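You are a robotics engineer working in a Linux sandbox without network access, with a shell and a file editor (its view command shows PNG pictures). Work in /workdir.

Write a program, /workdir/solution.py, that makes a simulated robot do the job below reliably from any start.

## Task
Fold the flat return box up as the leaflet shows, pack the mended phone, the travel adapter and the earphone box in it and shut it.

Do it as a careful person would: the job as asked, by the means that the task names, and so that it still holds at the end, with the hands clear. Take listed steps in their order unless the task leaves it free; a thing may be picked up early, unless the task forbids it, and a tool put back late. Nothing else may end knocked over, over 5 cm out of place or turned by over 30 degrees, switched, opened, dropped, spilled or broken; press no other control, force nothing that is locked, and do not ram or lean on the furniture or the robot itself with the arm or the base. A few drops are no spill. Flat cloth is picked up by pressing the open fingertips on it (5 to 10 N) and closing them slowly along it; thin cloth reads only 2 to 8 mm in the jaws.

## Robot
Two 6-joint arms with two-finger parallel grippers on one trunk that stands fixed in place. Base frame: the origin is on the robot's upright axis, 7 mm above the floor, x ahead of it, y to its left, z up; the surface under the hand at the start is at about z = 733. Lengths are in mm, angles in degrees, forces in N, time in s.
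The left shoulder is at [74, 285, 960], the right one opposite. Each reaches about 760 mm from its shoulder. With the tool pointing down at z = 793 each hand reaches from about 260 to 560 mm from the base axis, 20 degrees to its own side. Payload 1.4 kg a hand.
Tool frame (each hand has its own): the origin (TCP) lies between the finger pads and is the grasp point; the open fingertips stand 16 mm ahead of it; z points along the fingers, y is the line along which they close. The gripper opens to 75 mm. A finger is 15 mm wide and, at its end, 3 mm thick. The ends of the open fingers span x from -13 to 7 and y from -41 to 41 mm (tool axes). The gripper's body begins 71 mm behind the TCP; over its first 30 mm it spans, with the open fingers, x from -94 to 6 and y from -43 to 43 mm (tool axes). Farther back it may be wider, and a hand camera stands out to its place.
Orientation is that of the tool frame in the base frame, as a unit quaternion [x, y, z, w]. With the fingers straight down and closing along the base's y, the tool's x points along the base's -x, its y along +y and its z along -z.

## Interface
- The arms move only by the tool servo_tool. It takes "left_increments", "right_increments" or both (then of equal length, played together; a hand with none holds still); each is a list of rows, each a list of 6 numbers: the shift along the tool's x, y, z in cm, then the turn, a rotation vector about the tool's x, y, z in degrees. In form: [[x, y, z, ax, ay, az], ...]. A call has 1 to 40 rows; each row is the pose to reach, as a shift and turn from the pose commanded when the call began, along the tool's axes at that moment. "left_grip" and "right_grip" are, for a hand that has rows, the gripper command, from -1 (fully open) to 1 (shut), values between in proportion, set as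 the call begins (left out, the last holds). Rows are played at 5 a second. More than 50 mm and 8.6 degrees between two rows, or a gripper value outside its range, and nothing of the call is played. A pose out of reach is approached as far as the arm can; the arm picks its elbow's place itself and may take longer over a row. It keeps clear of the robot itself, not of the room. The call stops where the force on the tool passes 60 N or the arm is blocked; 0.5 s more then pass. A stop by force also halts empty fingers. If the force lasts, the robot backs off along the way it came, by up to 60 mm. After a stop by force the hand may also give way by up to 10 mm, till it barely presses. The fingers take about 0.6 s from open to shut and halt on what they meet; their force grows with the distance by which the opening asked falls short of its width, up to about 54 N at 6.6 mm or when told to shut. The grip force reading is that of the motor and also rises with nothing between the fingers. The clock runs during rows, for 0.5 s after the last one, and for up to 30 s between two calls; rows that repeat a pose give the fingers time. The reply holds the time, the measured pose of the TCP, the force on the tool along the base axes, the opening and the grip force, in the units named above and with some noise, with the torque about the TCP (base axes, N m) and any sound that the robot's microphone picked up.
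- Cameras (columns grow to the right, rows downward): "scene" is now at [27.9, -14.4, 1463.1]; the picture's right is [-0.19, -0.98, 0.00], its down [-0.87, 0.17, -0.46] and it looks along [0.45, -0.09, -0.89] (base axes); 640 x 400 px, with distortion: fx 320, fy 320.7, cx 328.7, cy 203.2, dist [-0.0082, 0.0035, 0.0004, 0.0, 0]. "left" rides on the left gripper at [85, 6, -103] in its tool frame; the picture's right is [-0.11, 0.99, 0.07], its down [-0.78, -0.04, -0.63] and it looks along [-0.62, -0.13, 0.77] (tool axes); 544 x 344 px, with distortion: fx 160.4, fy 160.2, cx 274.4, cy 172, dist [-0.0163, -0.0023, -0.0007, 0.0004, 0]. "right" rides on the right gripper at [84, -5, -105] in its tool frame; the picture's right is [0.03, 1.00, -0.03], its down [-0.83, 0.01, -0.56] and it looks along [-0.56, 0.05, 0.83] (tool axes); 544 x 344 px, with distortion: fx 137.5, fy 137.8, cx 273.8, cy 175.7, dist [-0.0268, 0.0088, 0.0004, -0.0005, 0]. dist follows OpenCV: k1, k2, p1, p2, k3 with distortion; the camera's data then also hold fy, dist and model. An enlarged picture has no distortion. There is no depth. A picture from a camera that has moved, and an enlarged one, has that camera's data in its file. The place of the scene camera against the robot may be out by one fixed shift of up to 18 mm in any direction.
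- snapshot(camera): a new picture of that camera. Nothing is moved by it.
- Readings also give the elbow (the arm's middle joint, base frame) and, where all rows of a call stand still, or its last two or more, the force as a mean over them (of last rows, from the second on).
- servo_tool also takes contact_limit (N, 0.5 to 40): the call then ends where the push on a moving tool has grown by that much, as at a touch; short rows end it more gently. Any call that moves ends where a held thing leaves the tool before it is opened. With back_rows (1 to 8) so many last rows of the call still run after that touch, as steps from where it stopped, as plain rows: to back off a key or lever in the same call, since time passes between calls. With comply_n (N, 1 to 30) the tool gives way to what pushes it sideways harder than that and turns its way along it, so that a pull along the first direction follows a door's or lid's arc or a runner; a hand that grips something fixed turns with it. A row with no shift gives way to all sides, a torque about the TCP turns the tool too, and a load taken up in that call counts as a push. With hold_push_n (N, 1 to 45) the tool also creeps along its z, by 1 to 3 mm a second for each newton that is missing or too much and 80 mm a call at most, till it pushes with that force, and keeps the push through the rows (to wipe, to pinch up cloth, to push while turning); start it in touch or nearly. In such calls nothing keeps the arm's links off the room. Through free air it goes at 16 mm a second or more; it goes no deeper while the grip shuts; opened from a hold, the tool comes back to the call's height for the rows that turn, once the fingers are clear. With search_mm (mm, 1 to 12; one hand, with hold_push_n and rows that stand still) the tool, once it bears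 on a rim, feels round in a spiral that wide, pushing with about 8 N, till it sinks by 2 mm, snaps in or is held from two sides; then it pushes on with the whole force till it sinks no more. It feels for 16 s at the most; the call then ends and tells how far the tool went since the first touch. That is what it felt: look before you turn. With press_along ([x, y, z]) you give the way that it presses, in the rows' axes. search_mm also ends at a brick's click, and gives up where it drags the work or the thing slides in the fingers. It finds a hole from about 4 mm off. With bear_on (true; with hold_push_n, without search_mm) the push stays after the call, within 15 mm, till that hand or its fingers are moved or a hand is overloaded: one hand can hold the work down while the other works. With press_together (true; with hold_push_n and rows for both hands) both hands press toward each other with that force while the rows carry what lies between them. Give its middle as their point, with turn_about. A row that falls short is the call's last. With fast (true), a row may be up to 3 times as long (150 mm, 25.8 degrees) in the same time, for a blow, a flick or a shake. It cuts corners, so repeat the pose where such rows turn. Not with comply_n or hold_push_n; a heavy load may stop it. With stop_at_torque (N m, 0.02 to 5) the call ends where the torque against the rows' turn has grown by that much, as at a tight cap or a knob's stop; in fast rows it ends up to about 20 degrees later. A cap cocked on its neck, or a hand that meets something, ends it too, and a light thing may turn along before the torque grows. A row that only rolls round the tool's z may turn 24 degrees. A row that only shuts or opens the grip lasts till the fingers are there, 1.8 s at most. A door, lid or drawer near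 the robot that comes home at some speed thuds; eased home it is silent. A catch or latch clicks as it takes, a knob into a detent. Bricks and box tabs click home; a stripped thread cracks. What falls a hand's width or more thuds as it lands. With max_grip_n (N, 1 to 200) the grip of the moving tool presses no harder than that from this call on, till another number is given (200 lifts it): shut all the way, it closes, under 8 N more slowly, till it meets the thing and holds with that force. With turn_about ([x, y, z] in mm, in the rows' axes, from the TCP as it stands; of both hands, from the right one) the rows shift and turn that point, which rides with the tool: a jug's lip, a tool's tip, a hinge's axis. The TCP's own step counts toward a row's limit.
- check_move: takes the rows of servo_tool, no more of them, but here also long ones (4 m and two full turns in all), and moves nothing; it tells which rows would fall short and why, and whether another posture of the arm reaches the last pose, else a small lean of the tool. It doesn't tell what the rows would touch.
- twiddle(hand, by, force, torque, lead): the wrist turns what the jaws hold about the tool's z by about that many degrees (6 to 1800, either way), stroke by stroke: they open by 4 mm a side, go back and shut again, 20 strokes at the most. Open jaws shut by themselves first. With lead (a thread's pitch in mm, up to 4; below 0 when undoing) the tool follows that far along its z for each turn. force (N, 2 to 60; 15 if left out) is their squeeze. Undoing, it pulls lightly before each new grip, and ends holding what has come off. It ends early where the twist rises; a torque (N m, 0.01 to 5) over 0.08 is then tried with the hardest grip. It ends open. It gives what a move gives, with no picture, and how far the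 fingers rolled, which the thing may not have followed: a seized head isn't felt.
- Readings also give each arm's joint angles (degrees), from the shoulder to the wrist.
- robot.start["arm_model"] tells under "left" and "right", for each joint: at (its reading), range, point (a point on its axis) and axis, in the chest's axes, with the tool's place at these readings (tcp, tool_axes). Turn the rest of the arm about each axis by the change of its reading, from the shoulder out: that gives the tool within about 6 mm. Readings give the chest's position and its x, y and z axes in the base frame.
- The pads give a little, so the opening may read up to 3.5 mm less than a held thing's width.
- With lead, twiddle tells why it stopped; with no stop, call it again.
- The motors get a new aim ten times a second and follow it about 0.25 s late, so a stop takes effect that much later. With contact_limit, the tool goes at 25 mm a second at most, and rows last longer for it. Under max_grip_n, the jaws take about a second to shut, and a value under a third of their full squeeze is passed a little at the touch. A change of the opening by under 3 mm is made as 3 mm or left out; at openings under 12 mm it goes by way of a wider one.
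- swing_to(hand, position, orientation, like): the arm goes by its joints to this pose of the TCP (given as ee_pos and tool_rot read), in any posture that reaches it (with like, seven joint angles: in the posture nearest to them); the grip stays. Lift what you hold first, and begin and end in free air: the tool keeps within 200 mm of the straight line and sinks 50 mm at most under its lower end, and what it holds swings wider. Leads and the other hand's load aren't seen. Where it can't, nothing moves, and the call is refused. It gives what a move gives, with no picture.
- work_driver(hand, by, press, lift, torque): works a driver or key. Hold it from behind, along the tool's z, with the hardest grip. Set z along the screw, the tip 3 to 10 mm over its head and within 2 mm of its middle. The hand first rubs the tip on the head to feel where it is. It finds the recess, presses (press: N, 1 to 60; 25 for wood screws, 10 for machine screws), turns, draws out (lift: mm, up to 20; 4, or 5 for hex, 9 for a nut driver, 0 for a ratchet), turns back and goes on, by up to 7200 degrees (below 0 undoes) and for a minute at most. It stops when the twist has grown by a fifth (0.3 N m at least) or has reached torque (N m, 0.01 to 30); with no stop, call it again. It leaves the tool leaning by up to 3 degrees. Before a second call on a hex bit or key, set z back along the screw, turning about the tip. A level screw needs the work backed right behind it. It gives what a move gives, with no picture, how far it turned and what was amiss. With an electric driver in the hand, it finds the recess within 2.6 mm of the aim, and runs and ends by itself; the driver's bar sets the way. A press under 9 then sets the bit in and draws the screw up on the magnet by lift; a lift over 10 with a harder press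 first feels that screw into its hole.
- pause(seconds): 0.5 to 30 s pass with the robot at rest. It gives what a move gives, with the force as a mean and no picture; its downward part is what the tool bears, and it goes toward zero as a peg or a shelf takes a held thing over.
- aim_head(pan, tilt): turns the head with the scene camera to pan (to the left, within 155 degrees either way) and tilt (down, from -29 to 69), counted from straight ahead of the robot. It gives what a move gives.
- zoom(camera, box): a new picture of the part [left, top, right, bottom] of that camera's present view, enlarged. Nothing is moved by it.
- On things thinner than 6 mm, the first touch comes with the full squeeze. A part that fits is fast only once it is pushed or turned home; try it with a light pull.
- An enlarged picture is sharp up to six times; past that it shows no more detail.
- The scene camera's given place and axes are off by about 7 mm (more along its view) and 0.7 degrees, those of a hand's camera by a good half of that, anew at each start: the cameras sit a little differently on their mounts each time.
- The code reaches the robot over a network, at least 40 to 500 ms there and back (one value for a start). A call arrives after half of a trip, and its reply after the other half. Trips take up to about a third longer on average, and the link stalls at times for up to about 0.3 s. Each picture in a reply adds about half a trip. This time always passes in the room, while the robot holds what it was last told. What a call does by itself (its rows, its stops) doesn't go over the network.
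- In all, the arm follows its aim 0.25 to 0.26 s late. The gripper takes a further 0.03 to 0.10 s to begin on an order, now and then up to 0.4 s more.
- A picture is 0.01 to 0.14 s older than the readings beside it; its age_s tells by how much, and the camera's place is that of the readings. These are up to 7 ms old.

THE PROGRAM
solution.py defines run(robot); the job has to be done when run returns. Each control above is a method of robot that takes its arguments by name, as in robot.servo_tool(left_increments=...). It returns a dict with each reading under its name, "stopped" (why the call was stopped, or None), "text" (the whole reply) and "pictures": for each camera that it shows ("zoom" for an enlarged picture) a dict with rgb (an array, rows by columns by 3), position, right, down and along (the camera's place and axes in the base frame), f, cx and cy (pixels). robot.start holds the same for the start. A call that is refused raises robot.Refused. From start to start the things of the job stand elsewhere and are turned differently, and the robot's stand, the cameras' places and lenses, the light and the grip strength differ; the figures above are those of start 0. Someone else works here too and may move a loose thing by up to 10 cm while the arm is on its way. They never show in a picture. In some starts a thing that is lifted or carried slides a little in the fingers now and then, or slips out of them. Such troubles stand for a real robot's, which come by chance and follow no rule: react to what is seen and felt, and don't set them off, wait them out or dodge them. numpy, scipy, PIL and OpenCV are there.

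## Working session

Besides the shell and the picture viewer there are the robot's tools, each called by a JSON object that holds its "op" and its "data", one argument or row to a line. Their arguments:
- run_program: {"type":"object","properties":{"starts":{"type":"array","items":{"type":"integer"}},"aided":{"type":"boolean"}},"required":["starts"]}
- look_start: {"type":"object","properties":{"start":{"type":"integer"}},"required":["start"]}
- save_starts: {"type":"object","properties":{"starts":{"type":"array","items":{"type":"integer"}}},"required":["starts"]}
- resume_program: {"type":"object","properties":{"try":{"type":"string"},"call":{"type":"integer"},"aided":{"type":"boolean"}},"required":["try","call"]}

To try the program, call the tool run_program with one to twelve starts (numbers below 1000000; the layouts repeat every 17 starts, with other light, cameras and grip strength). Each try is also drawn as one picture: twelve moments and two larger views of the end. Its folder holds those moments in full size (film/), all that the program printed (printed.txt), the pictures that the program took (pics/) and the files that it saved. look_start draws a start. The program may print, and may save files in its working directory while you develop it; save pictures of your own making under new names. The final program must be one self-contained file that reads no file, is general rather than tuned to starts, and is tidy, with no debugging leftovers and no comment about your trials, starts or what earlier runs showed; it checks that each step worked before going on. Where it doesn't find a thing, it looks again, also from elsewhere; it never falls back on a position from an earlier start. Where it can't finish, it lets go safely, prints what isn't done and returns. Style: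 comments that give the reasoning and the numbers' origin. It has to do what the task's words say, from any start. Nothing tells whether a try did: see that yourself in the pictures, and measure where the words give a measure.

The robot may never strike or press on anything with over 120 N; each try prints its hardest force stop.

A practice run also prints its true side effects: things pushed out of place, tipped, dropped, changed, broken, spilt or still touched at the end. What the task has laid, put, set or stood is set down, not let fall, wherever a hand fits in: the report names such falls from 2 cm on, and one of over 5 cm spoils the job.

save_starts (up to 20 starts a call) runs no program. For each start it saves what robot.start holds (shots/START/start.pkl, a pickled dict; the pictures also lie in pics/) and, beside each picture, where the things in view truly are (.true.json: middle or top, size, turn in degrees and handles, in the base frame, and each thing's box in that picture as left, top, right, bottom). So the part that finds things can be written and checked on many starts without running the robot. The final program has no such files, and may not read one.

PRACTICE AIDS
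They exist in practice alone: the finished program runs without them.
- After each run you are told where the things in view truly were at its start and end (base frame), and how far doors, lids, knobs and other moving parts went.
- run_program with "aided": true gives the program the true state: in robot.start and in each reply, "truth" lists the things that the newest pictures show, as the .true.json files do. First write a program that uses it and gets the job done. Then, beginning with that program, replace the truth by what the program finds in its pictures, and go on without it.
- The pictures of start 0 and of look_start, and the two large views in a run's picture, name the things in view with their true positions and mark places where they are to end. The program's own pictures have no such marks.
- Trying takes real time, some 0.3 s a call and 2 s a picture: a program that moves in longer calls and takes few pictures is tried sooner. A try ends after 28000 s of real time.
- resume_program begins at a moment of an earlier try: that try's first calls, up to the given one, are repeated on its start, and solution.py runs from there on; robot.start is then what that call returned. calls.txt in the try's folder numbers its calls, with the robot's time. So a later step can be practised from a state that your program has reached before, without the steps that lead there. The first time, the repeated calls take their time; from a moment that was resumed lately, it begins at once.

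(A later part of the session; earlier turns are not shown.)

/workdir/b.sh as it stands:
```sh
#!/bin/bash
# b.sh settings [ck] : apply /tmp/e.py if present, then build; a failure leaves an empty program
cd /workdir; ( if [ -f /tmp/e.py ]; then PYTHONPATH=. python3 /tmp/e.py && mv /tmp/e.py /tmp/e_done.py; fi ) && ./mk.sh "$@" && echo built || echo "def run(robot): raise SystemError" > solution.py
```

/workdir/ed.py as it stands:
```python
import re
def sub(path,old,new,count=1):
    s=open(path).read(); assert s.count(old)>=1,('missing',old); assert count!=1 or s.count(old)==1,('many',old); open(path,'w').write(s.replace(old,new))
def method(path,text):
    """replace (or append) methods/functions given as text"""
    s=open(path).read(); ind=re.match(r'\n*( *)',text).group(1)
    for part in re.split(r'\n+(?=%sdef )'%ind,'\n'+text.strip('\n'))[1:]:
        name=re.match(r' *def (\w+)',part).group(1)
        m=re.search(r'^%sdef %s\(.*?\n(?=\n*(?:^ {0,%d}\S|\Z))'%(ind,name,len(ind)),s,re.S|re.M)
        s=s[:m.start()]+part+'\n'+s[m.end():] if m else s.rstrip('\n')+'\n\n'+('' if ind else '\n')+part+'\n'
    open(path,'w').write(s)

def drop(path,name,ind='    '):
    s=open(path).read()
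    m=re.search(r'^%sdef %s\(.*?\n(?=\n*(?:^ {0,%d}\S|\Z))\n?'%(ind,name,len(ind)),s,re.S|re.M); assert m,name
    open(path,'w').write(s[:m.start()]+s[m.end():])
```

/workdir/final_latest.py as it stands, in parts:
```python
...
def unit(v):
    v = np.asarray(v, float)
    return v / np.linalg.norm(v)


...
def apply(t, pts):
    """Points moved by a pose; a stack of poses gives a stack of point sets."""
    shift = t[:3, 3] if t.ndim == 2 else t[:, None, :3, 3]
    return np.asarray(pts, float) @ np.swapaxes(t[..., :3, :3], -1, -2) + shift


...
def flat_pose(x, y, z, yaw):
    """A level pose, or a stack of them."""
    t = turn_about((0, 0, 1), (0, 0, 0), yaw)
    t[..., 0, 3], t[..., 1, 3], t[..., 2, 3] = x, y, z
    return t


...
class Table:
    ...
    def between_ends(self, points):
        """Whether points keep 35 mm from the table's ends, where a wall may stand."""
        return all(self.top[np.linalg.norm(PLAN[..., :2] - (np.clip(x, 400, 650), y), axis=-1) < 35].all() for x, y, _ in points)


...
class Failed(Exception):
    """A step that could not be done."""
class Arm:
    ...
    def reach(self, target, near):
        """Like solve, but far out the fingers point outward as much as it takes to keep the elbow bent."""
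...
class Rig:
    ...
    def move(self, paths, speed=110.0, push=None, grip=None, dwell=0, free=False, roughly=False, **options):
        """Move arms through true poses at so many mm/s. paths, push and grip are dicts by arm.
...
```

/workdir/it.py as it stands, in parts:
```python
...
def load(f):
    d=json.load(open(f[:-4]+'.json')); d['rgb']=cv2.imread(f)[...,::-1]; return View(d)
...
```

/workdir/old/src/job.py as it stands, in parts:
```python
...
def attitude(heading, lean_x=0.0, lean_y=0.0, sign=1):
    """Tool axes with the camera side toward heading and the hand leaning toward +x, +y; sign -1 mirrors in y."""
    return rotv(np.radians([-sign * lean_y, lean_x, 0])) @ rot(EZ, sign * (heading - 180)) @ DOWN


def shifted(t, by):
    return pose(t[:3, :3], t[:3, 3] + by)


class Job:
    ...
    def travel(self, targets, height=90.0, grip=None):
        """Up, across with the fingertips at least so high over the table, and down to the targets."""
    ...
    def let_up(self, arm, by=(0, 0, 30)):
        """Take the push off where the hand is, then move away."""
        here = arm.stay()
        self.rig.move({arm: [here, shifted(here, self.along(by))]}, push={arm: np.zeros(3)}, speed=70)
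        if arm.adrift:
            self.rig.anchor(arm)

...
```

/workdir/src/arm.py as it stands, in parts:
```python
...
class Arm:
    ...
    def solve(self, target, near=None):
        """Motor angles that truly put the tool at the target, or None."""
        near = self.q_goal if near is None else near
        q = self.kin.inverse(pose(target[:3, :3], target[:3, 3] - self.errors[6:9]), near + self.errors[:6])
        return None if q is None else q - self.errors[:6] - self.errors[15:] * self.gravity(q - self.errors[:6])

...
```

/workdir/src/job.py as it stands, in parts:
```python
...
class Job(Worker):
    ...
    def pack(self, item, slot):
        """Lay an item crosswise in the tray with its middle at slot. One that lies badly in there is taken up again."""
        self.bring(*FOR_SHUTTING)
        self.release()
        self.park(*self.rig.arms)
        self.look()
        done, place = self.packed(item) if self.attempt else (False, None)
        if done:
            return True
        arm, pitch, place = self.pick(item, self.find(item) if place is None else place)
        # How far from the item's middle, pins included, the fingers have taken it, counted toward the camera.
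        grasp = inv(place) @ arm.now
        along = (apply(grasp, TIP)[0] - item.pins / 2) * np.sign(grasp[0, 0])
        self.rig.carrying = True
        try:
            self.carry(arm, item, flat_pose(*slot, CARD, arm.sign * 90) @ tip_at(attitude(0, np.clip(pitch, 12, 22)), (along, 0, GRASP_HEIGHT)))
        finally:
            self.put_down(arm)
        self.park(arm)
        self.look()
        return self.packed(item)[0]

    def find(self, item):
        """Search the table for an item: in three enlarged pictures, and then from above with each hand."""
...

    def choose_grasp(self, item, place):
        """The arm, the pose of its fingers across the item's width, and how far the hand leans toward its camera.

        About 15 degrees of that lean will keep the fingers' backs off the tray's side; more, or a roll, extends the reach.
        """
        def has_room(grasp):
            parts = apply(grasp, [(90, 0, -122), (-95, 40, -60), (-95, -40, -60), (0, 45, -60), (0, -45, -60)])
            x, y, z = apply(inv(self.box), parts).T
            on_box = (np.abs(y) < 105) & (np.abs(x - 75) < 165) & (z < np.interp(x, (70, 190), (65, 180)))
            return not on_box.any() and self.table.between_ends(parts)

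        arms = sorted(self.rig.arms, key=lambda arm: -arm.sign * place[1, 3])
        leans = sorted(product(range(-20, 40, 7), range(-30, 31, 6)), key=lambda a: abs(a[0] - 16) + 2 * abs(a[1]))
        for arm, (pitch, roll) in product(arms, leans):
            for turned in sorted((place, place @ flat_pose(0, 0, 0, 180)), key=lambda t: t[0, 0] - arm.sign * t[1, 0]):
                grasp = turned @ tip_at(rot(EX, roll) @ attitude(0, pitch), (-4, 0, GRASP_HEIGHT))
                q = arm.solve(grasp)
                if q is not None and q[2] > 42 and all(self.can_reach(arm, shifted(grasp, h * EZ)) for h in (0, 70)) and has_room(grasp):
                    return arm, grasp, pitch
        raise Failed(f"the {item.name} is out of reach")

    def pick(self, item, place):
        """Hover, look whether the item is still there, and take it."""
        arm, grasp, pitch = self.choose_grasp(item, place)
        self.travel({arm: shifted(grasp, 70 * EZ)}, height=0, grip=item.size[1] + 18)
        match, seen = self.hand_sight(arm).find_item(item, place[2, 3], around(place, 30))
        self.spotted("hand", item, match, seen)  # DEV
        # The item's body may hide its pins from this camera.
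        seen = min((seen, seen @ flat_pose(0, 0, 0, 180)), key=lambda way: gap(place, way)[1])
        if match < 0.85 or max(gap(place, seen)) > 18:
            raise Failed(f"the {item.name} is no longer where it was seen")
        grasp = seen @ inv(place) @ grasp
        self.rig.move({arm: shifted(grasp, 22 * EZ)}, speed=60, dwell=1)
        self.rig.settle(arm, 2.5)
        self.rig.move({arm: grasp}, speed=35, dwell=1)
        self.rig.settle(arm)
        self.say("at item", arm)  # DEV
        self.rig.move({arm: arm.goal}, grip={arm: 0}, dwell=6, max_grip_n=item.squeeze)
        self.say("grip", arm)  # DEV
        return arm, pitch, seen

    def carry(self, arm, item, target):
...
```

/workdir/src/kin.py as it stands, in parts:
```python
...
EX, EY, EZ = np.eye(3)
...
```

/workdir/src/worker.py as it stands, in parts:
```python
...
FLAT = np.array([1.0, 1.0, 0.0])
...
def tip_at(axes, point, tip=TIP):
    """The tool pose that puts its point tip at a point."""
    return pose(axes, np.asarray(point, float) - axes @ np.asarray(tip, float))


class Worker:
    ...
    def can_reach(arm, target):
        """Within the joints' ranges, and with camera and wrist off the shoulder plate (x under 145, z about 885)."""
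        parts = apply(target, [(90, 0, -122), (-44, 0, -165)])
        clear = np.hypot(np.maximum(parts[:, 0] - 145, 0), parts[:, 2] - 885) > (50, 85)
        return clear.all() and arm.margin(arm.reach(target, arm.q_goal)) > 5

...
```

```bash
cd /workdir && cat > /tmp/e.py <<'EOF'
from ed import *
sub("src/job.py", """        About 15 degrees of that lean will keep the fingers' backs off the tray's side; more, or a roll, extends the reach.
""", """        About 15 degrees of that lean will keep the fingers' backs off the tray's side; more, or a roll, extends the reach.
        A roll raises one fingertip, which must still get 5 mm below the item's top. None if there is no such grasp.
""")
sub("src/job.py", """        leans = sorted(product(range(-20, 40, 7), range(-30, 31, 6)), key=lambda a: abs(a[0] - 16) + 2 * abs(a[1]))
""", """        rolls = np.linspace(-1, 1, 7) * np.degrees(np.arcsin((item.size[2] - 5) / (item.size[1] + 18)))
        leans = sorted(product(range(-20, 40, 7), rolls), key=lambda a: abs(a[0] - 16) + 2 * abs(a[1]))
""")
sub("src/job.py", """                    return arm, grasp, pitch
        raise Failed(f"the {item.name} is out of reach")

    def pick(self, item, place):
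        \"\"\"Hover, look whether the item is still there, and take it.\"\"\"
        arm, grasp, pitch = self.choose_grasp(item, place)
""", """                    return arm, grasp, pitch
        return None

    def draw_nearer(self, item, place):
        \"\"\"Slide an item toward the shoulder with the fingertips behind it or, if they don't get so far, on top of it.\"\"\"
        arm = self.rig.left if place[1, 3] > self.box[1, 3] else self.rig.right
        way = unit((arm.kin.point[0] - place[:3, 3]) * FLAT)
        behind = np.abs(way @ place[:3, :2]) @ item.size[:2] / 2 + item.pins + 22          # the leaning fingers overhang it
        for (beyond, height), lean in product(((behind, 0), (0, item.size[2])), range(0, 46, 5)):
            touch = tip_at(attitude(np.degrees(np.arctan2(way[1], way[0])), *lean * way[:2]), place[:3, 3] - beyond * way + height * EZ)
            if self.can_reach(arm, touch) and self.can_reach(arm, shifted(touch, 40 * EZ)) and self.table.between_ends([touch[:3, 3]]):
                self.travel({arm: shifted(touch, 40 * EZ)}, grip=20)
                self.rig.move({arm: touch}, push={arm: -5 * EZ}, speed=40, dwell=1)
                self.say("touch", arm)  # DEV
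                self.rig.move({arm: shifted(touch, 95 * way)}, push={arm: 2 * way - 5 * EZ}, speed=45, dwell=1)
                self.say("drawn", arm)  # DEV
                self.let_up(arm, (0, 0, 50))
                return
        raise Failed(f"the {item.name} is out of reach")

    def pick(self, item, place, arm, grasp):
        \"\"\"Hover, look whether the item is still there, and take it. Returns where it lay.\"\"\"
""")
sub("src/job.py", "        return arm, pitch, seen\n", "        return seen\n")
sub("src/job.py", """        arm, pitch, place = self.pick(item, self.find(item) if place is None else place)
""", """        place = self.find(item) if place is None else place
        chosen = self.choose_grasp(item, place)
        if not chosen:
            self.draw_nearer(item, place)
            return False
        arm, grasp, pitch = chosen
        place = self.pick(item, place, arm, grasp)
""")
EOF
./b.sh ""; cat src/dev.py; cat mk.sh; head -c 600 runs/146_start117/ck_13*; ls runs/146_start117/ck_13*
```

```text
built

import pickle, time, traceback, base64, zlib, io, sys
DRY=FINE=SPOIL=False; TRIES=3; LAST=99
class Rec:
    """dev only: records calls"""
    def __init__(s, robot):
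        s.r=robot; s.start=robot.start; s.Refused=robot.Refused; s.log=[]; s.truth={}; s.upd(robot.start); s.txt=[]; s.n=0; s.looks=[]; s.said=''
    def upd(s,r):
        s.seen=set()
        for t in r.get('truth') or []:
            n=t['name'].replace('flat return box ','').replace('flat return box','box'); s.truth[n]=t; s.seen.add(n)
    def __getattr__(s,n):
        f=getattr(s.r,n)
        def g(**k):
            s.n+=1; r=f(**k); s.log.append((n,k,{k:v for k,v in r.items() if k!='pictures'},s.n)); s.upd(r); return r
        return g
    def note(s,*a):
        s.txt.append('%d '%s.n+' '.join(str(np.round(x,1).tolist()).replace(' ','') if isinstance(x,(np.ndarray,float)) else str(x) for x in a))
    def save(s):
        pickle.dump(s.log,open('log.pkl','wb')); pickle.dump(s.looks,open('looks.pkl','wb')); open('notes.txt','w').write('\n'.join(s.txt)+'\n')
TN={'front':'front wall','top':'wall top','inner':'inner wall','back':'back wall','flap':'lid flap','left wing':'left lid wing','right wing':'right lid wing','phone':'mended phone'}
I=lambda v:','.join('%d'%round(x) for x in v)
ab=lambda n:''.join(w[0] for w in n.split()) if ' ' in n else n
def boxT(J,raw=False):
    b=J.robot.truth['box']; R=rot(EZ,b['yaw']+90); t=np.radians(b['tilt']); T=pose(R,np.array(b['centre'])-R@[71.5*(1-np.cos(t)),0,1.5+71.5*np.sin(t)])
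    return T if raw else J.W@T
def trueA(J):
    T=J.robot.truth; A={n:T[TN.get(n,n)]['now'] for n in FOLDS if TN.get(n,n) in T}; A['rock']=T['box']['tilt']; A['back']=A.get('back',0)-A['rock']; return A
def _zero(J):
    if 'box' in J.robot.truth: J.W=J.box@inv(boxT(J,1)); J.robot.note('blank',I(J.box[:3,3]),int(yaw_of(J.box)),'off',I(J.box[:3,3]-boxT(J,1)[:3,3]))
def _say(J,tag,a=None):
    G=J.rig; x=[]
    if hasattr(J,'W'):
        d=inv(J.box)@boxT(J); A=trueA(J); old=J.__dict__.setdefault('_old',{}); ch={n:v for n,v in A.items() if abs(v-old.get(n,0))>(0.5 if FINE else 2)}; old.update(ch)
        off=np.r_[d[:2,3],yaw_of(d)]; x=[('%s=%.1f' if FINE else '%s=%.0f')%(ab(n),v) for n,v in ch.items()]+(['BOX '+I(off)] if abs(off).max()>2.5 else [])
        for it in(PHONE,ADAPTER,EARPHONES):
            t=J.robot.truth.get(TN.get(it.name,it.name))
            if t:
                if np.abs(np.subtract(t['centre'],old.setdefault(it.name,t['centre']))).max()>1: x.append('%s@%s y%d t%d'%(ab(it.name),I(apply(inv(boxT(J,1)),t['centre'])),t['yaw']-yaw_of(boxT(J,1)),t['tilt'])); old[it.name]=t['centre']
    J.robot.note(' '+tag,*([a.name[0],I(J.tip(a)),'F',I(J.box[:3,:3].T@a.force)]+['w%.0f'%a.width]*int(a.width>1) if a else []),*x,G.heard[J.__dict__.get('_h',0):]); J._h=len(G.heard)
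def _saw(J,scene,close,box,angles,folds,guess):
    R=J.robot; aided=hasattr(J,'W'); A=trueA(J) if aided else {}; d=inv(boxT(J) if aided else J.box)@box
    R.looks.append(dict(n=R.n,views=[(s.view.given,s.view.pose) for s in [scene]+close],pal=dict(J.palettes),box0=J.box,guess=guess,folds=folds,box=box,angles=angles,T=boxT(J) if aided else None,A=A))
    bad=aided and (max(abs(d[0,3]),abs(d[1,3]),2*abs(yaw_of(d)))>3 or any(abs(angles[n]-A.get(n,0))>9 for n in folds))
    R.note('LOOK!' if bad else ' look','%.2f'%scene.misfit(box,angles),I([*d[:2,3],yaw_of(d)]),*['%s %.0f'%(ab(n),angles[n])+('/%.0f'%A[n] if n in A else '') for n in folds])
def _spotted(J,tag,item,match,place):
    t=J.robot.truth.get(TN.get(item.name,item.name))
    J.robot.note(' '+tag,ab(item.name),'%.2f'%match,I([*apply(inv(place)@J.W,t['centre'])[:2],(yaw_of(place)-t['yaw']+90)%180-90]) if t else I([*(inv(J.box)@place)[:2,3],yaw_of(inv(J.box)@place)]))
def _trouble(J):
    J.robot.note('AT',*[f.name+':%d'%f.lineno for f in traceback.extract_tb(sys.exc_info()[2])[1:]])
Worker.say=_say; Worker.saw=_saw; Worker.zero=_zero; Worker.spotted=_spotted; Worker.trouble=_trouble
def freeze(J,i):
    class P(pickle.Pickler):
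        def persistent_id(s,o):
            if o is J.robot: return 'robot'
            if isinstance(o,type) and globals().get(o.__name__) is o and o.__name__!='Rotation': return o.__name__
            if isinstance(o,np.ndarray) and o.size>200000: return 'none'
    f=io.BytesIO(); P(f).dump((J,i,J.robot.n,J.robot.truth)); open('ck_%02d_%d.txt'%(i,J.robot.n),'w').write('\nSTATE=%r\n'%base64.b64encode(zlib.compress(f.getvalue())))
def thaw(robot,state):
    class U(pickle.Unpickler):
        def persistent_load(s,n): return robot if n=='robot' else globals().get(n)
    J,i,robot.n,T=U(io.BytesIO(zlib.decompress(base64.b64decode(state)))).load(); robot.truth={**T,**robot.truth}; J.table.__dict__.setdefault('brown',np.uint8(J.table.taken&(PLAN[...,0]>680))); return J,i
def main(robot):
    J,first=thaw(robot,STATE) if 'STATE' in globals() else (Job(robot),0)
    for i,(what,*step) in list(enumerate(J.steps()))[first:]:
        if i>first: freeze(J,i)
        if i>LAST: break
        robot.note(' #',i,step[0].__name__,I([*J.box[:2,3],yaw_of(J.box)]))
        if J.persist(*step): robot.note('GAVE UP',i,what); break
    else: robot.note('DONE')
    J.withdraw(); J.zoom(J.box[:3,3]+(30,0,30),180); J.say('end'); freeze(J,i)
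def run(robot):
    R=Rec(robot)
    try: main(R)
    except Exception:
        e=sys.exc_info(); R.note('EXC %r '%e[1]+' '.join(f.name+':%d'%f.lineno for f in traceback.extract_tb(e[2])))
    R.save()
#!/bin/bash
# mk.sh "python settings" [checkpoint]
cd /workdir
(cd src; cat kin.py model.py eyes.py table.py arm.py worker.py job.py dev.py; cd ..; echo "$1"; [ -n "$2" ] && cat $2) > /workdir/solution.py
python3 -m py_compile /workdir/solution.py

STATE=b'eJztnHlATNsfwNvLHsqSLXu8JH72cC4KCaloQWqqqWm0maZNIrQyXmLsHtn3PUu2MxTP+rJHskaPomxZw2+ae6ZtpmZOxpM6nz9MM/d7v+d7Pvfcc7cZ4WpLQrorKxViwFMd5evCt+oymx/GN+Cpc3xdfLl8lqoVT5Xj6cHnqVoL/0VLWaqFn6t5Md25wgVDON5Fq6n5MLyZfJYWT83f08OHb6HMU53q6cPn1bbw9GF6M7ierv5FsSoM4dpNfAK8/UKMnFx9OUwj7wAvrieDw2GE8Hl1nThMV18ffy4nwJXLX8znqYsi+TxNHzc6ZDHfQimSP0zZhR/Nt+YbWChbaETyWU146m7cED9m4Soq7v34sTH0UlWe8kD+2LFjR30XIvrHQonLd4kdZhyqs3vEowGjqOR8g8lxLhQlep89jhr5aLrO7jQb+nNrW/rzo+YUX7ia0A/Dx0PYU11Ws8IqWHpFNVioRPFZ7WKHOYu0hrsIRK8JTEr0qmRLvw93RO+V6NeHZZYr2ZZeTrlTaL2i9ek6/Hw9fbhS61Cl61j4v0LejqFWrhByikPnOcKjPNyFaFhTvQqXJ0+jRHHruns/146_start117/ck_13_337.txt
```

```bash
cd /workdir && cat > /tmp/e.py <<'EOF'
from ed import *
sub("src/dev.py", "    for i,(what,*step) in list", "    if 'HOOK' in globals(): first=HOOK(J)\n    for i,(what,*step) in list")
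sub("src/job.py", "*lean * way[:2])", "*(lean * way[:2]))")
EOF
H='TRIES=6;LAST=13
def HOOK(J):
    J.rig.take(J.robot.start)
    for a in J.rig.arms: J.rig.anchor(a)
    J.box=boxT(J); J.box=flat_pose(*J.box[:3,3],yaw_of(J.box)); J.scene(); J.look(); return 13'
./b.sh "$H" $(ls runs/146_start117/ck_14*)
```

```text
built
```

{"op": "resume_program", "data": {
  "try": "runs/145_start117",
  "call": 334,
  "aided": true
}}

```text
start 117: the program ran to its end; ended at 950 s after 39 calls; force stops 0; side effects: none; picture: runs/148_start117/film.png
truly, at the start (base frame, mm): flat return box middle [382.0, -148.0, 746.0], turned -109.0 degrees; mended phone middle [547.0, 120.0, 752.0], turned -163.0 degrees; flat return box inside top [383.0, -149.0, 747.0], turned -109.0 degrees; travel adapter middle [264.0, -360.0, 756.0], turned -36.0 degrees; earphone box middle [386.0, -351.0, 754.0], turned -15.0 degrees; flat return box left front ear middle [327.0, -7.0, 746.0], turned to -0.0 degrees (shut 90.0, open 0.0); flat return box inner wall middle [238.0, -99.0, 746.0], turned to -0.0 degrees (shut 90.0, open 0.0); flat return box wall top middle [264.0, -108.0, 746.0], turned to -0.0 degrees (shut 90.0, open 0.0); flat return box front wall middle [290.0, -117.0, 746.0], turned to -0.0 degrees (shut 90.0, open 0.0); flat return box left side middle [419.0, -38.0, 746.0], turned to 0.0 degrees (shut 90.0, open 0.0); flat return box right side middle [344.0, -258.0, 746.0], turned to 0.0 degrees (shut 90.0, open 0.0); flat return box right back ear middle [434.0, -289.0, 746.0], turned to 0.0 degrees (shut 90.0, open 0.0); flat return box right front ear middle [252.0, -226.0, 746.0], turned to -0.0 degrees (shut 90.0, open 0.0); flat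 return box left back ear middle [510.0, -70.0, 746.0], turned to 0.0 degrees (shut 90.0, open 0.0); flat return box right lid wing middle [527.0, -310.0, 746.0], turned to 0.0 degrees (shut 90.0, open 0.0); flat return box back wall middle [473.0, -180.0, 746.0], turned to -0.0 degrees (shut 90.0, open 0.0)
truly, at the end (base frame, mm): flat return box middle [439.0, -116.0, 746.0], turned -91.0 degrees; mended phone middle [476.0, -111.0, 755.0], turned 91.0 degrees; flat return box inside top [441.0, -116.0, 747.0], turned -91.0 degrees; travel adapter middle [264.0, -360.0, 756.0], turned -36.0 degrees; earphone box middle [386.0, -351.0, 754.0], turned -15.0 degrees; green charging lead middle [349.0, 471.0, 746.0]; blue charging lead middle [342.0, 254.0, 746.0]; narrow green plug middle [435.0, 401.0, 748.0], turned -119.0 degrees; wide blue plug middle [441.0, 299.0, 749.0], turned -73.0 degrees; wide green plug middle [457.0, 475.0, 749.0], turned -84.0 degrees; flat return box right side middle [438.0, -207.0, 770.0], turned to 90.8 degrees (shut 90.0, open 0.0); flat return box wall top middle [371.0, -115.0, 795.0], turned to 90.7 degrees (shut 90.0, open 0.0); narrow blue plug middle [448.0, 198.0, 748.0], turned -110.0 degrees; flat return box front wall middle [367.0, -115.0, 770.0], turned to 89.4 degrees (shut 90.0, open 0.0); flat return box inner wall middle [374.0, -115.0, 771.0], turned to 88.4 degrees (shut 90.0, open 0.0); flat return box right back ear middle [508.0, -181.0, 770.0], turned to 86.8 degrees (shut 90.0, open 0.0)
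truly, parts that move: flat return box left front ear turns from 90 (shut) to 0 (open) degrees: -0 at the start, -76.7 to 150.7 on the way, 89.6 at the end; flat return box inner wall turns from 90 (shut) to 0 (open) degrees: -0 at the start, -0 to 103.1 on the way, 88.4 at the end; flat return box wall top turns from 90 (shut) to 0 (open) degrees: -0 at the start, -0 to 98 on the way, 90.7 at the end; flat return box front wall turns from 90 (shut) to 0 (open) degrees: -0 at the start, -0 to 90.6 on the way, 89.4 at the end; flat return box left side turns from 90 (shut) to 0 (open) degrees: 0 at the start, 0 to 160.4 on the way, 89.3 at the end; flat return box right side turns from 90 (shut) to 0 (open) degrees: 0 at the start, 0 to 160.4 on the way, 90.8 at the end; flat return box right back ear turns from 90 (shut) to 0 (open) degrees: 0 at the start, -76.7 to 148.2 on the way, 86.8 at the end; flat return box right front ear turns from 90 (shut) to 0 (open) degrees: -0 at the start, -76.7 to 150.3 on the way, 89.6 at the end
```

{"op": "resume_program", "data": {
  "try": "runs/145_start117",
  "call": 443,
  "aided": true
}}

```text
start 117: the program ran to its end; ended at 1209 s after 61 calls; force stops 0; side effects: none; picture: runs/149_start117/film.png
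truly, at the start (base frame, mm): flat return box middle [382.0, -148.0, 746.0], turned -109.0 degrees; mended phone middle [547.0, 120.0, 752.0], turned -163.0 degrees; flat return box inside top [383.0, -149.0, 747.0], turned -109.0 degrees; travel adapter middle [264.0, -360.0, 756.0], turned -36.0 degrees; earphone box middle [386.0, -351.0, 754.0], turned -15.0 degrees; flat return box left front ear middle [327.0, -7.0, 746.0], turned to -0.0 degrees (shut 90.0, open 0.0); flat return box inner wall middle [238.0, -99.0, 746.0], turned to -0.0 degrees (shut 90.0, open 0.0); flat return box wall top middle [264.0, -108.0, 746.0], turned to -0.0 degrees (shut 90.0, open 0.0); flat return box front wall middle [290.0, -117.0, 746.0], turned to -0.0 degrees (shut 90.0, open 0.0); flat return box left side middle [419.0, -38.0, 746.0], turned to 0.0 degrees (shut 90.0, open 0.0); flat return box right side middle [344.0, -258.0, 746.0], turned to 0.0 degrees (shut 90.0, open 0.0); flat return box right back ear middle [434.0, -289.0, 746.0], turned to 0.0 degrees (shut 90.0, open 0.0); flat return box right front ear middle [252.0, -226.0, 746.0], turned to -0.0 degrees (shut 90.0, open 0.0); flat return box left back ear middle [510.0, -70.0, 746.0], turned to 0.0 degrees (shut 90.0, open 0.0); flat return box right lid wing middle [527.0, -310.0, 746.0], turned to 0.0 degrees (shut 90.0, open 0.0); flat return box back wall middle [473.0, -180.0, 746.0], turned to -0.0 degrees (shut 90.0, open 0.0)
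truly, at the end (base frame, mm): flat return box middle [433.0, -163.0, 746.0], turned -90.0 degrees; mended phone middle [470.0, -166.0, 755.0], turned 90.0 degrees; flat return box inside top [435.0, -163.0, 747.0], turned -90.0 degrees; travel adapter middle [264.0, -360.0, 756.0], turned -36.0 degrees; earphone box middle [386.0, -351.0, 754.0], turned -15.0 degrees; green charging lead middle [349.0, 471.0, 746.0]; blue charging lead middle [342.0, 254.0, 746.0]; narrow green plug middle [435.0, 401.0, 748.0], turned -119.0 degrees; flat return box right side middle [433.0, -255.0, 770.0], turned to 89.3 degrees (shut 90.0, open 0.0); wide blue plug middle [441.0, 299.0, 749.0], turned -73.0 degrees; flat return box wall top middle [364.0, -163.0, 795.0], turned to 90.7 degrees (shut 90.0, open 0.0); flat return box front wall middle [361.0, -163.0, 770.0], turned to 89.4 degrees (shut 90.0, open 0.0); flat return box inner wall middle [368.0, -163.0, 771.0], turned to 88.4 degrees (shut 90.0, open 0.0); wide green plug middle [457.0, 475.0, 749.0], turned -84.0 degrees; narrow blue plug middle [448.0, 198.0, 748.0], turned -110.0 degrees; flat return box right back ear middle [503.0, -227.0, 771.0], turned to 86.7 degrees (shut 90.0, open 0.0)
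truly, parts that move: flat return box left front ear turns from 90 (shut) to 0 (open) degrees: -0 at the start, -0 to -0 on the way, -0 at the end; flat return box inner wall turns from 90 (shut) to 0 (open) degrees: -0 at the start, -0 to 88.4 on the way, 88.4 at the end; flat return box wall top turns from 90 (shut) to 0 (open) degrees: -0 at the start, -0 to 90.7 on the way, 90.7 at the end; flat return box front wall turns from 90 (shut) to 0 (open) degrees: -0 at the start, -0 to 89.4 on the way, 89.4 at the end; flat return box left side turns from 90 (shut) to 0 (open) degrees: 0 at the start, 0 to 89.3 on the way, 89.3 at the end; flat return box right side turns from 90 (shut) to 0 (open) degrees: 0 at the start, 0 to 91.1 on the way, 89.3 at the end; flat return box right back ear turns from 90 (shut) to 0 (open) degrees: 0 at the start, 0 to 87.2 on the way, 86.7 at the end; flat return box right front ear turns from 90 (shut) to 0 (open) degrees: -0 at the start, -0 to -0 on the way, -0 at the end
```

```bash
cd /workdir && cat runs/148_start117/notes.txt | cut -c1-150; echo; cat runs/149_start117/notes.txt | cut -c1-150
```

```text
388  look 0.01 1,1,0
388  # 13 pack 427,-118,-1
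388  park phone@157,173,8 y-132 t0 
389  look 0.01 0,1,0
392  scene phone 1.92 1,-3,0
393  closer phone 1.96 -1,3,1
395  hand phone 1.66 4,-3,0
400  at item l 157,171,10 F -2,1,1 w64 back=36 lid=11 lw=98 
401  grip l 161,169,11 F -1,0,0 w49 phone@161,170,8 y-132 t0 
402  carry l 152,174,43 F -1,0,0 w49 phone@152,174,38 y-132 t2 
403  carry l 150,199,44 F 3,-2,-1 w49 phone@150,197,40 y-131 t3 
404  carry l 26,198,61 F 2,-1,-1 w49 phone@27,203,58 y91 t14 
405  carry l 38,-1,74 F 0,0,0 w49 phone@39,2,70 y91 t18 
406  look 0.01 0,1,0
407  carry l 34,3,70 F -2,1,0 w49 phone@34,6,64 y91 t18 
414  low l 36,3,22 F 0,0,0 w49 phone@36,6,18 y91 t16 
416  down l 37,2,18 F -2,1,8 w49 phone@37,6,16 y91 t12 
418  out l 36,5,79 F 2,-1,0 w56 phone@37,6,10 y92 t0 
420  park 
421  look 0.01 0,1,0
422  in box phone 1.97 1,1,-1
422  park 
423  end 

388  look 0.01 1,0,0
388  # 13 pack 418,-162,0
388  park phone@235,159,8 y-135 t0 
392  pinch r 0,-90,29 F -2,0,1 w3 back=36 lid=11 
393  brought r 0,-90,29 F -2,0,2 w3 
397  park 
398  look 0.01 1,0,0 ls 93/89 rs 90/89
398  park 
399  look 0.01 0,0,0
402  scene phone 1.93 -2,3,0
403  closer phone 1.97 -2,3,0
405  touch l 278,133,16 F -4,2,17 w20 lw=98 
406  drawn l 200,174,7 F 3,-1,6 w20 phone@166,198,8 y-142 t0 
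407 AGAIN pack it did not hold
409  park phone@163,200,8 y-142 t0 
410  look 0.01 1,0,0
411  in box phone 0.21 236,-220,51
414  scene phone 1.94 -1,2,0
415  closer phone 1.97 -2,1,-1
417  hand phone 1.67 -8,3,1
425  at item l 156,202,8 F 0,-2,6 w64 
426  grip l 158,200,8 F -2,1,2 w49 
427  carry l 158,199,42 F 1,0,-1 w49 phone@162,200,40 y-142 t1 
428  carry l 157,200,56 F 0,0,-1 w49 phone@161,201,54 y-142 t1 
429  carry l 26,202,60 F 2,-1,-1 w49 phone@29,198,58 y89 t17 
430  carry l 33,5,66 F 0,0,-1 w49 phone@34,0,64 y90 t17 
431  look 0.01 0,0,0
432  carry l 33,7,62 F -1,1,-1 w49 phone@34,2,58 y90 t17 
436  low l 37,4,20 F 2,-3,1 w49 phone@35,-2,18 y91 t14 
438  down l 39,0,17 F -1,1,5 w49 BOX 2,-3,0 phone@36,-3,16 y90 t15 
440  out l 39,1,79 F -1,0,-2 w56 BOX 2,-3,0 phone@37,-3,10 y90 t0 
442  park BOX 2,-3,0 
443  look 0.01 1,0,0
444  in box phone 1.95 1,2,0
444  park 
445  end 
```

```bash
cd /workdir && python3 - <<'EOF'
import pickle,numpy as np
from scipy.spatial.transform import Rotation as R
L=pickle.load(open('runs/149_start117/log.pkl','rb'))
for n,k,r,c in L:
    if c in(404,405,406):
        M=R.from_quat(r['left_tool_rot']).as_matrix(); p=np.array(r['left_ee_pos'])
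        print(c,p,'lean',np.degrees(np.arccos(-M[2,2])).round(),'cam',(p+M@[85,6,-103]).round(),r['left_joint angles'],r['left_force'],r['left_moment'])
EOF
```

```text
404 [700.7 -27.9 803.3] lean 64.0 cam [589.  39. 773.] [27.0, 79.0, 0.0, 38.7, -1.4, 89.5, -1.1] [-2.9, 1.1, 0.3] [-0.01, 0.05, 0.04]
405 [696.9 -27.1 778.6] lean 63.0 cam [585.  40. 751.] [27.1, 81.4, 0.0, 38.6, -2.5, 89.4, -1.2] [-4.1, 2.2, 17.1] [1.27, 2.38, 0.12]
406 [623.9  11.7 770.8] lean 39.0 cam [512.  80. 798.] [27.0, 72.3, 0.0, 43.9, 25.2, 89.3, -2.0] [3.1, -1.0, 5.9] [0.08, -0.07, 0.0]
```

```bash
cd /workdir && sed -n '66,84p' src/arm.py && cat > /tmp/e.py <<'EOF'
from ed import *
method("src/job.py", '''    def draw_nearer(self, item, place):
        """Slide an item toward the shoulder with the fingertips behind it or, if they don't get so far, on top of it."""
        arm = self.rig.left if place[1, 3] > self.box[1, 3] else self.rig.right
        way = unit((arm.kin.point[0] - place[:3, 3]) * FLAT)
        behind = np.abs(way @ place[:3, :2]) @ item.size[:2] / 2 + item.pins + 22          # the leaning fingers overhang it
        for (beyond, height), lean in product(((behind, 0), (0, item.size[2]), (-10, item.size[2])), range(0, 60, 3)):
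            touch = tip_at(attitude(np.degrees(np.arctan2(way[1], way[0])), *(lean * way[:2])), place[:3, 3] - beyond * way + height * EZ)
            camera_is_clear = apply(touch, (85, 0, -103))[2] > place[2, 3] + 22
            if camera_is_clear and self.within_reach(arm, touch) and self.table.between_ends([touch[:3, 3]]):
                self.travel({arm: shifted(touch, 40 * EZ)}, grip=20)
                self.rig.move({arm: touch}, push={arm: -5 * EZ}, speed=40, dwell=1)
                self.say("touch", arm)  # DEV
                self.rig.move({arm: shifted(touch, 95 * way)}, push={arm: 2 * way - 5 * EZ}, speed=45, dwell=1)
                self.say("drawn", arm)  # DEV
                self.let_up(arm, (0, 0, 50))
                return
        raise Failed(f"the {item.name} is out of reach")
''')
sub("src/job.py", """                q = arm.solve(grasp)
                if q is not None and q[2] > 42 and all(self.can_reach(arm, shifted(grasp, h * EZ)) for h in (0, 70)) and has_room(grasp):
""", """                if self.within_reach(arm, grasp) and has_room(grasp):
""")
sub("src/job.py", """    def choose_grasp(self""", """    def within_reach(self, arm, target):
        \"\"\"Whether the hand gets to this very pose, from above, with the elbow still bent enough to correct it.\"\"\"
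        q = arm.solve(target)
        return q is not None and q[2] > 42 and all(self.can_reach(arm, shifted(target, h * EZ)) for h in (0, 70))

    def choose_grasp(self""")
EOF
H='TRIES=6;LAST=13
def HOOK(J):
    J.rig.take(J.robot.start)
    for a in J.rig.arms: J.rig.anchor(a)
    J.box=boxT(J); J.box=flat_pose(*J.box[:3,3],yaw_of(J.box)); J.scene(); J.look(); return 13'
./b.sh "$H" $(ls runs/146_start117/ck_14*)
```

```text
    def solve(self, target, near=None):
        """Motor angles that truly put the tool at the target, or None."""
        near = self.q_goal if near is None else near
        q = self.kin.inverse(pose(target[:3, :3], target[:3, 3] - self.errors[6:9]), near + self.errors[:6])
        return None if q is None else q - self.errors[:6] - self.errors[15:] * self.gravity(q - self.errors[:6])

    def reach(self, target, near):
        """Like solve, but far out the fingers point outward as much as it takes to keep the elbow bent."""
        tip = apply(target, TIP)
        across = np.cross(tip - self.kin.point[0], EZ)
        for tilt in np.arange(0, 50, 1.5):
            q = self.solve(turn_about(across, tip, tilt) @ target, near)
            if q is not None and q[2] > 38:
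                return q
        return None

    def margin(self, q):
        """Degrees to the nearest joint stop, by the reading or in truth."""
        return -90.0 if q is None else min(self.kin.margin(q), self.kin.margin(q + self.errors[:6]))
built
```

{"op": "resume_program", "data": {
  "try": "runs/145_start117",
  "call": 443,
  "aided": true
}}

```text
start 117: the program ran to its end; ended at 1221 s after 69 calls; force stops 0; side effects: none; picture: runs/150_start117/film.png
truly, at the start (base frame, mm): flat return box middle [382.0, -148.0, 746.0], turned -109.0 degrees; mended phone middle [547.0, 120.0, 752.0], turned -163.0 degrees; flat return box inside top [383.0, -149.0, 747.0], turned -109.0 degrees; travel adapter middle [264.0, -360.0, 756.0], turned -36.0 degrees; earphone box middle [386.0, -351.0, 754.0], turned -15.0 degrees; flat return box left front ear middle [327.0, -7.0, 746.0], turned to -0.0 degrees (shut 90.0, open 0.0); flat return box inner wall middle [238.0, -99.0, 746.0], turned to -0.0 degrees (shut 90.0, open 0.0); flat return box wall top middle [264.0, -108.0, 746.0], turned to -0.0 degrees (shut 90.0, open 0.0); flat return box front wall middle [290.0, -117.0, 746.0], turned to -0.0 degrees (shut 90.0, open 0.0); flat return box left side middle [419.0, -38.0, 746.0], turned to 0.0 degrees (shut 90.0, open 0.0); flat return box right side middle [344.0, -258.0, 746.0], turned to 0.0 degrees (shut 90.0, open 0.0); flat return box right back ear middle [434.0, -289.0, 746.0], turned to 0.0 degrees (shut 90.0, open 0.0); flat return box right front ear middle [252.0, -226.0, 746.0], turned to -0.0 degrees (shut 90.0, open 0.0); flat return box left back ear middle [510.0, -70.0, 746.0], turned to 0.0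 degrees (shut 90.0, open 0.0); flat return box right lid wing middle [527.0, -310.0, 746.0], turned to 0.0 degrees (shut 90.0, open 0.0); flat return box back wall middle [473.0, -180.0, 746.0], turned to -0.0 degrees (shut 90.0, open 0.0)
truly, at the end (base frame, mm): flat return box middle [432.0, -160.0, 746.0], turned -90.0 degrees; mended phone middle [469.0, -155.0, 755.0], turned -89.0 degrees; flat return box inside top [434.0, -160.0, 747.0], turned -90.0 degrees; travel adapter middle [264.0, -360.0, 756.0], turned -36.0 degrees; earphone box middle [386.0, -351.0, 754.0], turned -15.0 degrees; green charging lead middle [349.0, 471.0, 746.0]; blue charging lead middle [342.0, 254.0, 746.0]; narrow green plug middle [435.0, 401.0, 748.0], turned -119.0 degrees; flat return box right side middle [432.0, -252.0, 770.0], turned to 89.6 degrees (shut 90.0, open 0.0); wide blue plug middle [441.0, 299.0, 749.0], turned -73.0 degrees; flat return box wall top middle [364.0, -160.0, 795.0], turned to 90.7 degrees (shut 90.0, open 0.0); flat return box front wall middle [360.0, -160.0, 770.0], turned to 89.4 degrees (shut 90.0, open 0.0); wide green plug middle [457.0, 475.0, 749.0], turned -84.0 degrees; flat return box inner wall middle [367.0, -160.0, 771.0], turned to 88.4 degrees (shut 90.0, open 0.0); narrow blue plug middle [448.0, 198.0, 748.0], turned -110.0 degrees; flat return box right back ear middle [502.0, -225.0, 770.0], turned to 86.6 degrees (shut 90.0, open 0.0)
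truly, parts that move: flat return box left front ear turns from 90 (shut) to 0 (open) degrees: -0 at the start, -0 to -0 on the way, -0 at the end; flat return box inner wall turns from 90 (shut) to 0 (open) degrees: -0 at the start, -0 to 88.4 on the way, 88.4 at the end; flat return box wall top turns from 90 (shut) to 0 (open) degrees: -0 at the start, -0 to 90.7 on the way, 90.7 at the end; flat return box front wall turns from 90 (shut) to 0 (open) degrees: -0 at the start, -0 to 89.4 on the way, 89.4 at the end; flat return box left side turns from 90 (shut) to 0 (open) degrees: 0 at the start, 0 to 89.3 on the way, 89.3 at the end; flat return box right side turns from 90 (shut) to 0 (open) degrees: 0 at the start, 0 to 91.1 on the way, 89.6 at the end; flat return box right back ear turns from 90 (shut) to 0 (open) degrees: 0 at the start, 0 to 87.2 on the way, 86.6 at the end; flat return box right front ear turns from 90 (shut) to 0 (open) degrees: -0 at the start, -0 to -0 on the way, -0 at the end
```

```bash
cd /workdir && cat $(ls -d runs/*_start117 | tail -1)/notes.txt | cut -c1-150
```

```text
388  look 0.01 1,0,0
388  # 13 pack 418,-162,0
388  park phone@235,159,8 y-135 t0 
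392  pinch r -2,-90,28 F -1,0,0 w3 back=35 lid=11 
393  brought r -2,-90,27 F -1,0,2 w3 
397  park 
398  look 0.01 0,0,0 ls 94/89 rs 90/90
398  park 
399  look 0.01 1,0,0
402  scene phone 1.93 2,4,-1
403  closer phone 1.97 -2,3,0
405  touch l 224,160,17 F -1,0,9 w20 lw=98 phone@242,153,8 y-135 t0 
406  drawn l 133,207,2 F 4,-3,3 w20 phone@204,174,24 y-134 t90 
407 AGAIN pack it did not hold
409  park 
410  look 0.01 1,0,0
411  in box phone 0.19 -204,266,45
414  scene phone 1.79 -6,7,0
415  closer phone 1.84 -8,6,-2
417  touch l 224,164,37 F 1,-1,7 w20 phone@201,178,26 y-128 t76 
418  drawn l 114,219,2 F 3,-1,4 w20 phone@80,238,8 y-119 t0 
419 AGAIN pack it did not hold
421  park 
422  look 0.01 1,0,0
423  in box phone 0.19 273,-137,29
426  scene phone 1.94 1,-2,0
427  closer phone 1.97 -1,2,0
429  hand phone 1.67 -1,1,0
431  at item l 77,235,7 F 0,0,0 w64 
432  grip l 76,236,4 F -1,1,1 w48 
433  carry l 77,236,43 F 1,0,-1 w48 phone@80,238,46 y-119 t0 
434  carry l 77,236,50 F 1,0,-1 w48 phone@79,239,52 y-119 t0 
435  carry l 26,238,61 F 3,-1,-2 w48 phone@29,242,64 y-90 t0 
436  carry l 35,2,72 F 0,2,-1 w48 phone@35,6,72 y-92 t18 
437  look 0.01 1,0,0
438  carry l 37,2,73 F 0,1,1 w48 phone@37,5,72 y-92 t18 
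444  low l 37,2,21 F 2,-3,0 w48 phone@35,6,20 y-90 t12 
446  down l 37,1,13 F -3,4,5 w48 phone@36,5,16 y-89 t11 
448  out l 38,1,77 F -1,-1,0 w56 phone@37,5,10 y-89 t0 
450  park 
451  look 0.01 1,0,0
452  in box phone 1.93 0,-1,-1
452  park 
453  end 
```

```bash
cd /workdir && cat > /tmp/e.py <<'EOF'
from ed import *
method("src/job.py", '''    def draw_nearer(self, item, place):
        """Hook the fingertips over an item's far edge and slide it toward the shoulder."""
        arm = self.rig.left if place[1, 3] > self.box[1, 3] else self.rig.right
        way = unit((arm.kin.point[0] - place[:3, 3]) * FLAT)
        to_edge = 0.5 / np.max(np.abs(way @ place[:3, :2]) / item.size[:2])
        behind = flat_pose(*(place[:3, 3] - (to_edge + 15) * way), np.degrees(np.arctan2(way[1], way[0])))
        # The more the hand leans, the farther it reaches; a roll then keeps its camera off the table.
        for lean, roll in product(range(15, 64, 3), (0, 30, 55)):
            hook = behind @ tip_at(attitude(0, lean) @ rot(EZ, arm.sign * roll), (0, 0, 7))
            camera_is_clear = apply(hook, (85, 0, -103))[2] > place[2, 3] + 20
            if camera_is_clear and self.within_reach(arm, hook) and self.table.between_ends([hook[:3, 3]]):
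                self.travel({arm: shifted(hook, 40 * EZ)}, grip=0)
                self.rig.move({arm: hook}, push={arm: -2 * EZ}, speed=40, dwell=1)
                self.say("hook %d %d" % (lean, roll), arm)  # DEV
                self.rig.move({arm: shifted(hook, 95 * way)}, push={arm: 2 * (way - EZ)}, speed=45, dwell=1)
                self.say("drawn", arm)  # DEV
                self.let_up(arm, (0, 0, 50))
                return
        raise Failed(f"the {item.name} is out of reach")
''')
EOF
H='TRIES=6;LAST=13
def HOOK(J):
    J.rig.take(J.robot.start)
    for a in J.rig.arms: J.rig.anchor(a)
    J.box=boxT(J); J.box=flat_pose(*J.box[:3,3],yaw_of(J.box)); J.scene(); J.look(); return 13'
./b.sh "$H" $(ls runs/146_start117/ck_14*)
```

```text
built
```

{"op": "resume_program", "data": {
  "try": "runs/145_start117",
  "call": 443,
  "aided": true
}}

```text
start 117: the program ran to its end; ended at 1199 s after 59 calls; force stops 0; side effects: none; picture: runs/151_start117/film.png
truly, at the start (base frame, mm): flat return box middle [382.0, -148.0, 746.0], turned -109.0 degrees; mended phone middle [547.0, 120.0, 752.0], turned -163.0 degrees; flat return box inside top [383.0, -149.0, 747.0], turned -109.0 degrees; travel adapter middle [264.0, -360.0, 756.0], turned -36.0 degrees; earphone box middle [386.0, -351.0, 754.0], turned -15.0 degrees; flat return box left front ear middle [327.0, -7.0, 746.0], turned to -0.0 degrees (shut 90.0, open 0.0); flat return box inner wall middle [238.0, -99.0, 746.0], turned to -0.0 degrees (shut 90.0, open 0.0); flat return box wall top middle [264.0, -108.0, 746.0], turned to -0.0 degrees (shut 90.0, open 0.0); flat return box front wall middle [290.0, -117.0, 746.0], turned to -0.0 degrees (shut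 90.0, open 0.0); flat return box left side middle [419.0, -38.0, 746.0], turned to 0.0 degrees (shut 90.0, open 0.0); flat return box right side middle [344.0, -258.0, 746.0], turned to 0.0 degrees (shut 90.0, open 0.0); flat return box right back ear middle [434.0, -289.0, 746.0], turned to 0.0 degrees (shut 90.0, open 0.0); flat return box right front ear middle [252.0, -226.0, 746.0], turned to -0.0 degrees (shut 90.0, open 0.0); flat return box left back ear middle [510.0, -70.0, 746.0], turned to 0.0 degrees (shut 90.0, open 0.0); flat return box right lid wing middle [527.0, -310.0, 746.0], turned to 0.0 degrees (shut 90.0, open 0.0); flat return box back wall middle [473.0, -180.0, 746.0], turned to -0.0 degrees (shut 90.0, open 0.0)
truly, at the end (base frame, mm): flat return box middle [385.0, -204.0, 746.0], turned -71.0 degrees; mended phone middle [419.0, -189.0, 755.0], turned 108.0 degrees; flat return box inside top [387.0, -203.0, 747.0], turned -71.0 degrees; travel adapter middle [264.0, -360.0, 756.0], turned -36.0 degrees; earphone box middle [386.0, -351.0, 754.0], turned -15.0 degrees; flat return box wall top middle [321.0, -226.0, 795.0], turned to 90.7 degrees (shut 90.0, open 0.0); flat return box front wall middle [318.0, -227.0, 770.0], turned to 89.4 degrees (shut 90.0, open 0.0); green charging lead middle [349.0, 471.0, 746.0]; flat return box inner wall middle [324.0, -225.0, 771.0], turned to 88.4 degrees (shut 90.0, open 0.0); blue charging lead middle [342.0, 254.0, 746.0]; flat return box right side middle [416.0, -291.0, 770.0], turned to 89.2 degrees (shut 90.0, open 0.0); narrow green plug middle [435.0, 401.0, 748.0], turned -119.0 degrees; flat return box left front ear middle [300.0, -167.0, 771.0], turned to 89.6 degrees (shut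 90.0, open 0.0); wide blue plug middle [441.0, 299.0, 749.0], turned -73.0 degrees; wide green plug middle [457.0, 475.0, 749.0], turned -84.0 degrees; flat return box right back ear middle [473.0, -242.0, 771.0], turned to 86.3 degrees (shut 90.0, open 0.0)
truly, parts that move: flat return box left front ear turns from 90 (shut) to 0 (open) degrees: -0 at the start, -0 to 89.6 on the way, 89.6 at the end; flat return box inner wall turns from 90 (shut) to 0 (open) degrees: -0 at the start, -0 to 88.4 on the way, 88.4 at the end; flat return box wall top turns from 90 (shut) to 0 (open) degrees: -0 at the start, -0 to 90.7 on the way, 90.7 at the end; flat return box front wall turns from 90 (shut) to 0 (open) degrees: -0 at the start, -0 to 89.4 on the way, 89.4 at the end; flat return box left side turns from 90 (shut) to 0 (open) degrees: 0 at the start, 0 to 89.3 on the way, 89.3 at the end; flat return box right side turns from 90 (shut) to 0 (open) degrees: 0 at the start, 0 to 91.1 on the way, 89.2 at the end; flat return box right back ear turns from 90 (shut) to 0 (open) degrees: 0 at the start, 0 to 87.2 on the way, 86.3 at the end; flat return box right front ear turns from 90 (shut) to 0 (open) degrees: -0 at the start, -0 to -0 on the way, -0 at the end
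```

```bash
cd /workdir && cat $(ls -d runs/*_start117 | tail -1)/notes.txt | cut -c1-150 | grep -v "carry\|park\|look"
```

```text
388  # 13 pack 418,-162,0
392  pinch r 0,-91,29 F -1,0,1 w3 back=36 lid=11 
393  brought r 0,-91,29 F -2,0,2 w3 
402  scene phone 1.93 2,4,-1
403  closer phone 1.97 -2,3,0
405  hook 54 55 l 266,140,13 F -4,2,4 back=18 lw=98 rock=18 BOX -27,-20,5 phone@276,154,14 y-140 t13 
406  drawn l 182,188,13 F 3,-1,3 back=38 rock=0 BOX -48,-43,19 phone@269,167,8 y-153 t0 
407 AGAIN pack it did not hold
409 LOOK! 0.55 34,13,-11
410 LOOK! 0.01 -5,-1,0
411  in box phone 0.24 -51,408,-86
414  scene phone 1.93 1,-2,0
415  closer phone 1.95 1,-2,0
417  hand phone 1.66 1,5,1
422  at item l 274,176,9 F 0,0,2 w64 BOX 5,1,0 
423  grip l 274,176,7 F -2,1,4 w50 BOX 5,1,0 phone@266,174,8 y-152 t0 
428 LOOK! 0.03 -4,0,0
434  low l 37,4,19 F 0,0,1 w50 BOX 5,1,0 phone@35,8,16 y89 t11 
436  down l 40,-2,18 F 1,2,6 w49 BOX 5,-1,0 phone@35,3,16 y89 t11 
438  out l 39,3,78 F 0,2,-2 w56 BOX 4,0,0 phone@37,3,10 y89 t0 
441 LOOK! 0.02 -5,0,0
442  in box phone 1.96 1,1,0
443  end BOX 5,0,0 
```

```bash
cd /workdir && cat > /tmp/e.py <<'EOF'
from ed import *
sub("src/job.py", """        def has_room(grasp):
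            parts = apply(grasp, [(90, 0, -122), (-95, 40, -60), (-95, -40, -60), (0, 45, -60), (0, -45, -60)])
            x, y, z = apply(inv(self.box), parts).T
            on_box = (np.abs(y) < 105) & (np.abs(x - 75) < 165) & (z < np.interp(x, (70, 190), (65, 180)))
            return not on_box.any() and self.table.between_ends(parts)

""", "")
sub("src/job.py", "and has_room(grasp):", "and self.has_room(grasp):")
sub("src/job.py", """    def choose_grasp(self""", """    def has_room(self, target):
        \"\"\"Whether the hand's camera and the corners of its body keep off the open box and the walls.\"\"\"
        parts = apply(target, [(90, 0, -122), (-95, 40, -60), (-95, -40, -60), (0, 45, -60), (0, -45, -60)])
        x, y, z = apply(inv(self.box), parts).T
        on_box = (np.abs(y) < 105) & (np.abs(x - 85) < 175) & (z < np.interp(x, (70, 190), (65, 180)))
        return not on_box.any() and self.table.between_ends(parts)

    def choose_grasp(self""")
sub("src/job.py", """        # The more the hand leans, the farther it reaches; a roll then keeps its camera off the table.
        for lean, roll in product(range(15, 64, 3), (0, 30, 55)):
            hook = behind @ tip_at(attitude(0, lean) @ rot(EZ, arm.sign * roll), (0, 0, 7))
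            camera_is_clear = apply(hook, (85, 0, -103))[2] > place[2, 3] + 20
            if camera_is_clear and self.within_reach(arm, hook) and self.table.between_ends([hook[:3, 3]]):
""", """        # The more the hand leans, the farther it reaches; a roll, body outward, then keeps its camera off the table.
        for lean, roll in product(range(15, 64, 3), (0, 30, 55)):
            hook = behind @ tip_at(attitude(0, lean) @ rot(EZ, -arm.sign * roll), (0, 0, 7))
            camera_is_clear = apply(hook, (85, 0, -103))[2] > place[2, 3] + 16
            if camera_is_clear and self.within_reach(arm, hook) and self.has_room(hook):
""")
EOF
H='TRIES=6;LAST=13
def HOOK(J):
    J.rig.take(J.robot.start)
    for a in J.rig.arms: J.rig.anchor(a)
    J.box=boxT(J); J.box=flat_pose(*J.box[:3,3],yaw_of(J.box)); J.scene(); J.look(); return 13'
./b.sh "$H" $(ls runs/146_start117/ck_14*)
```

```text
built
```

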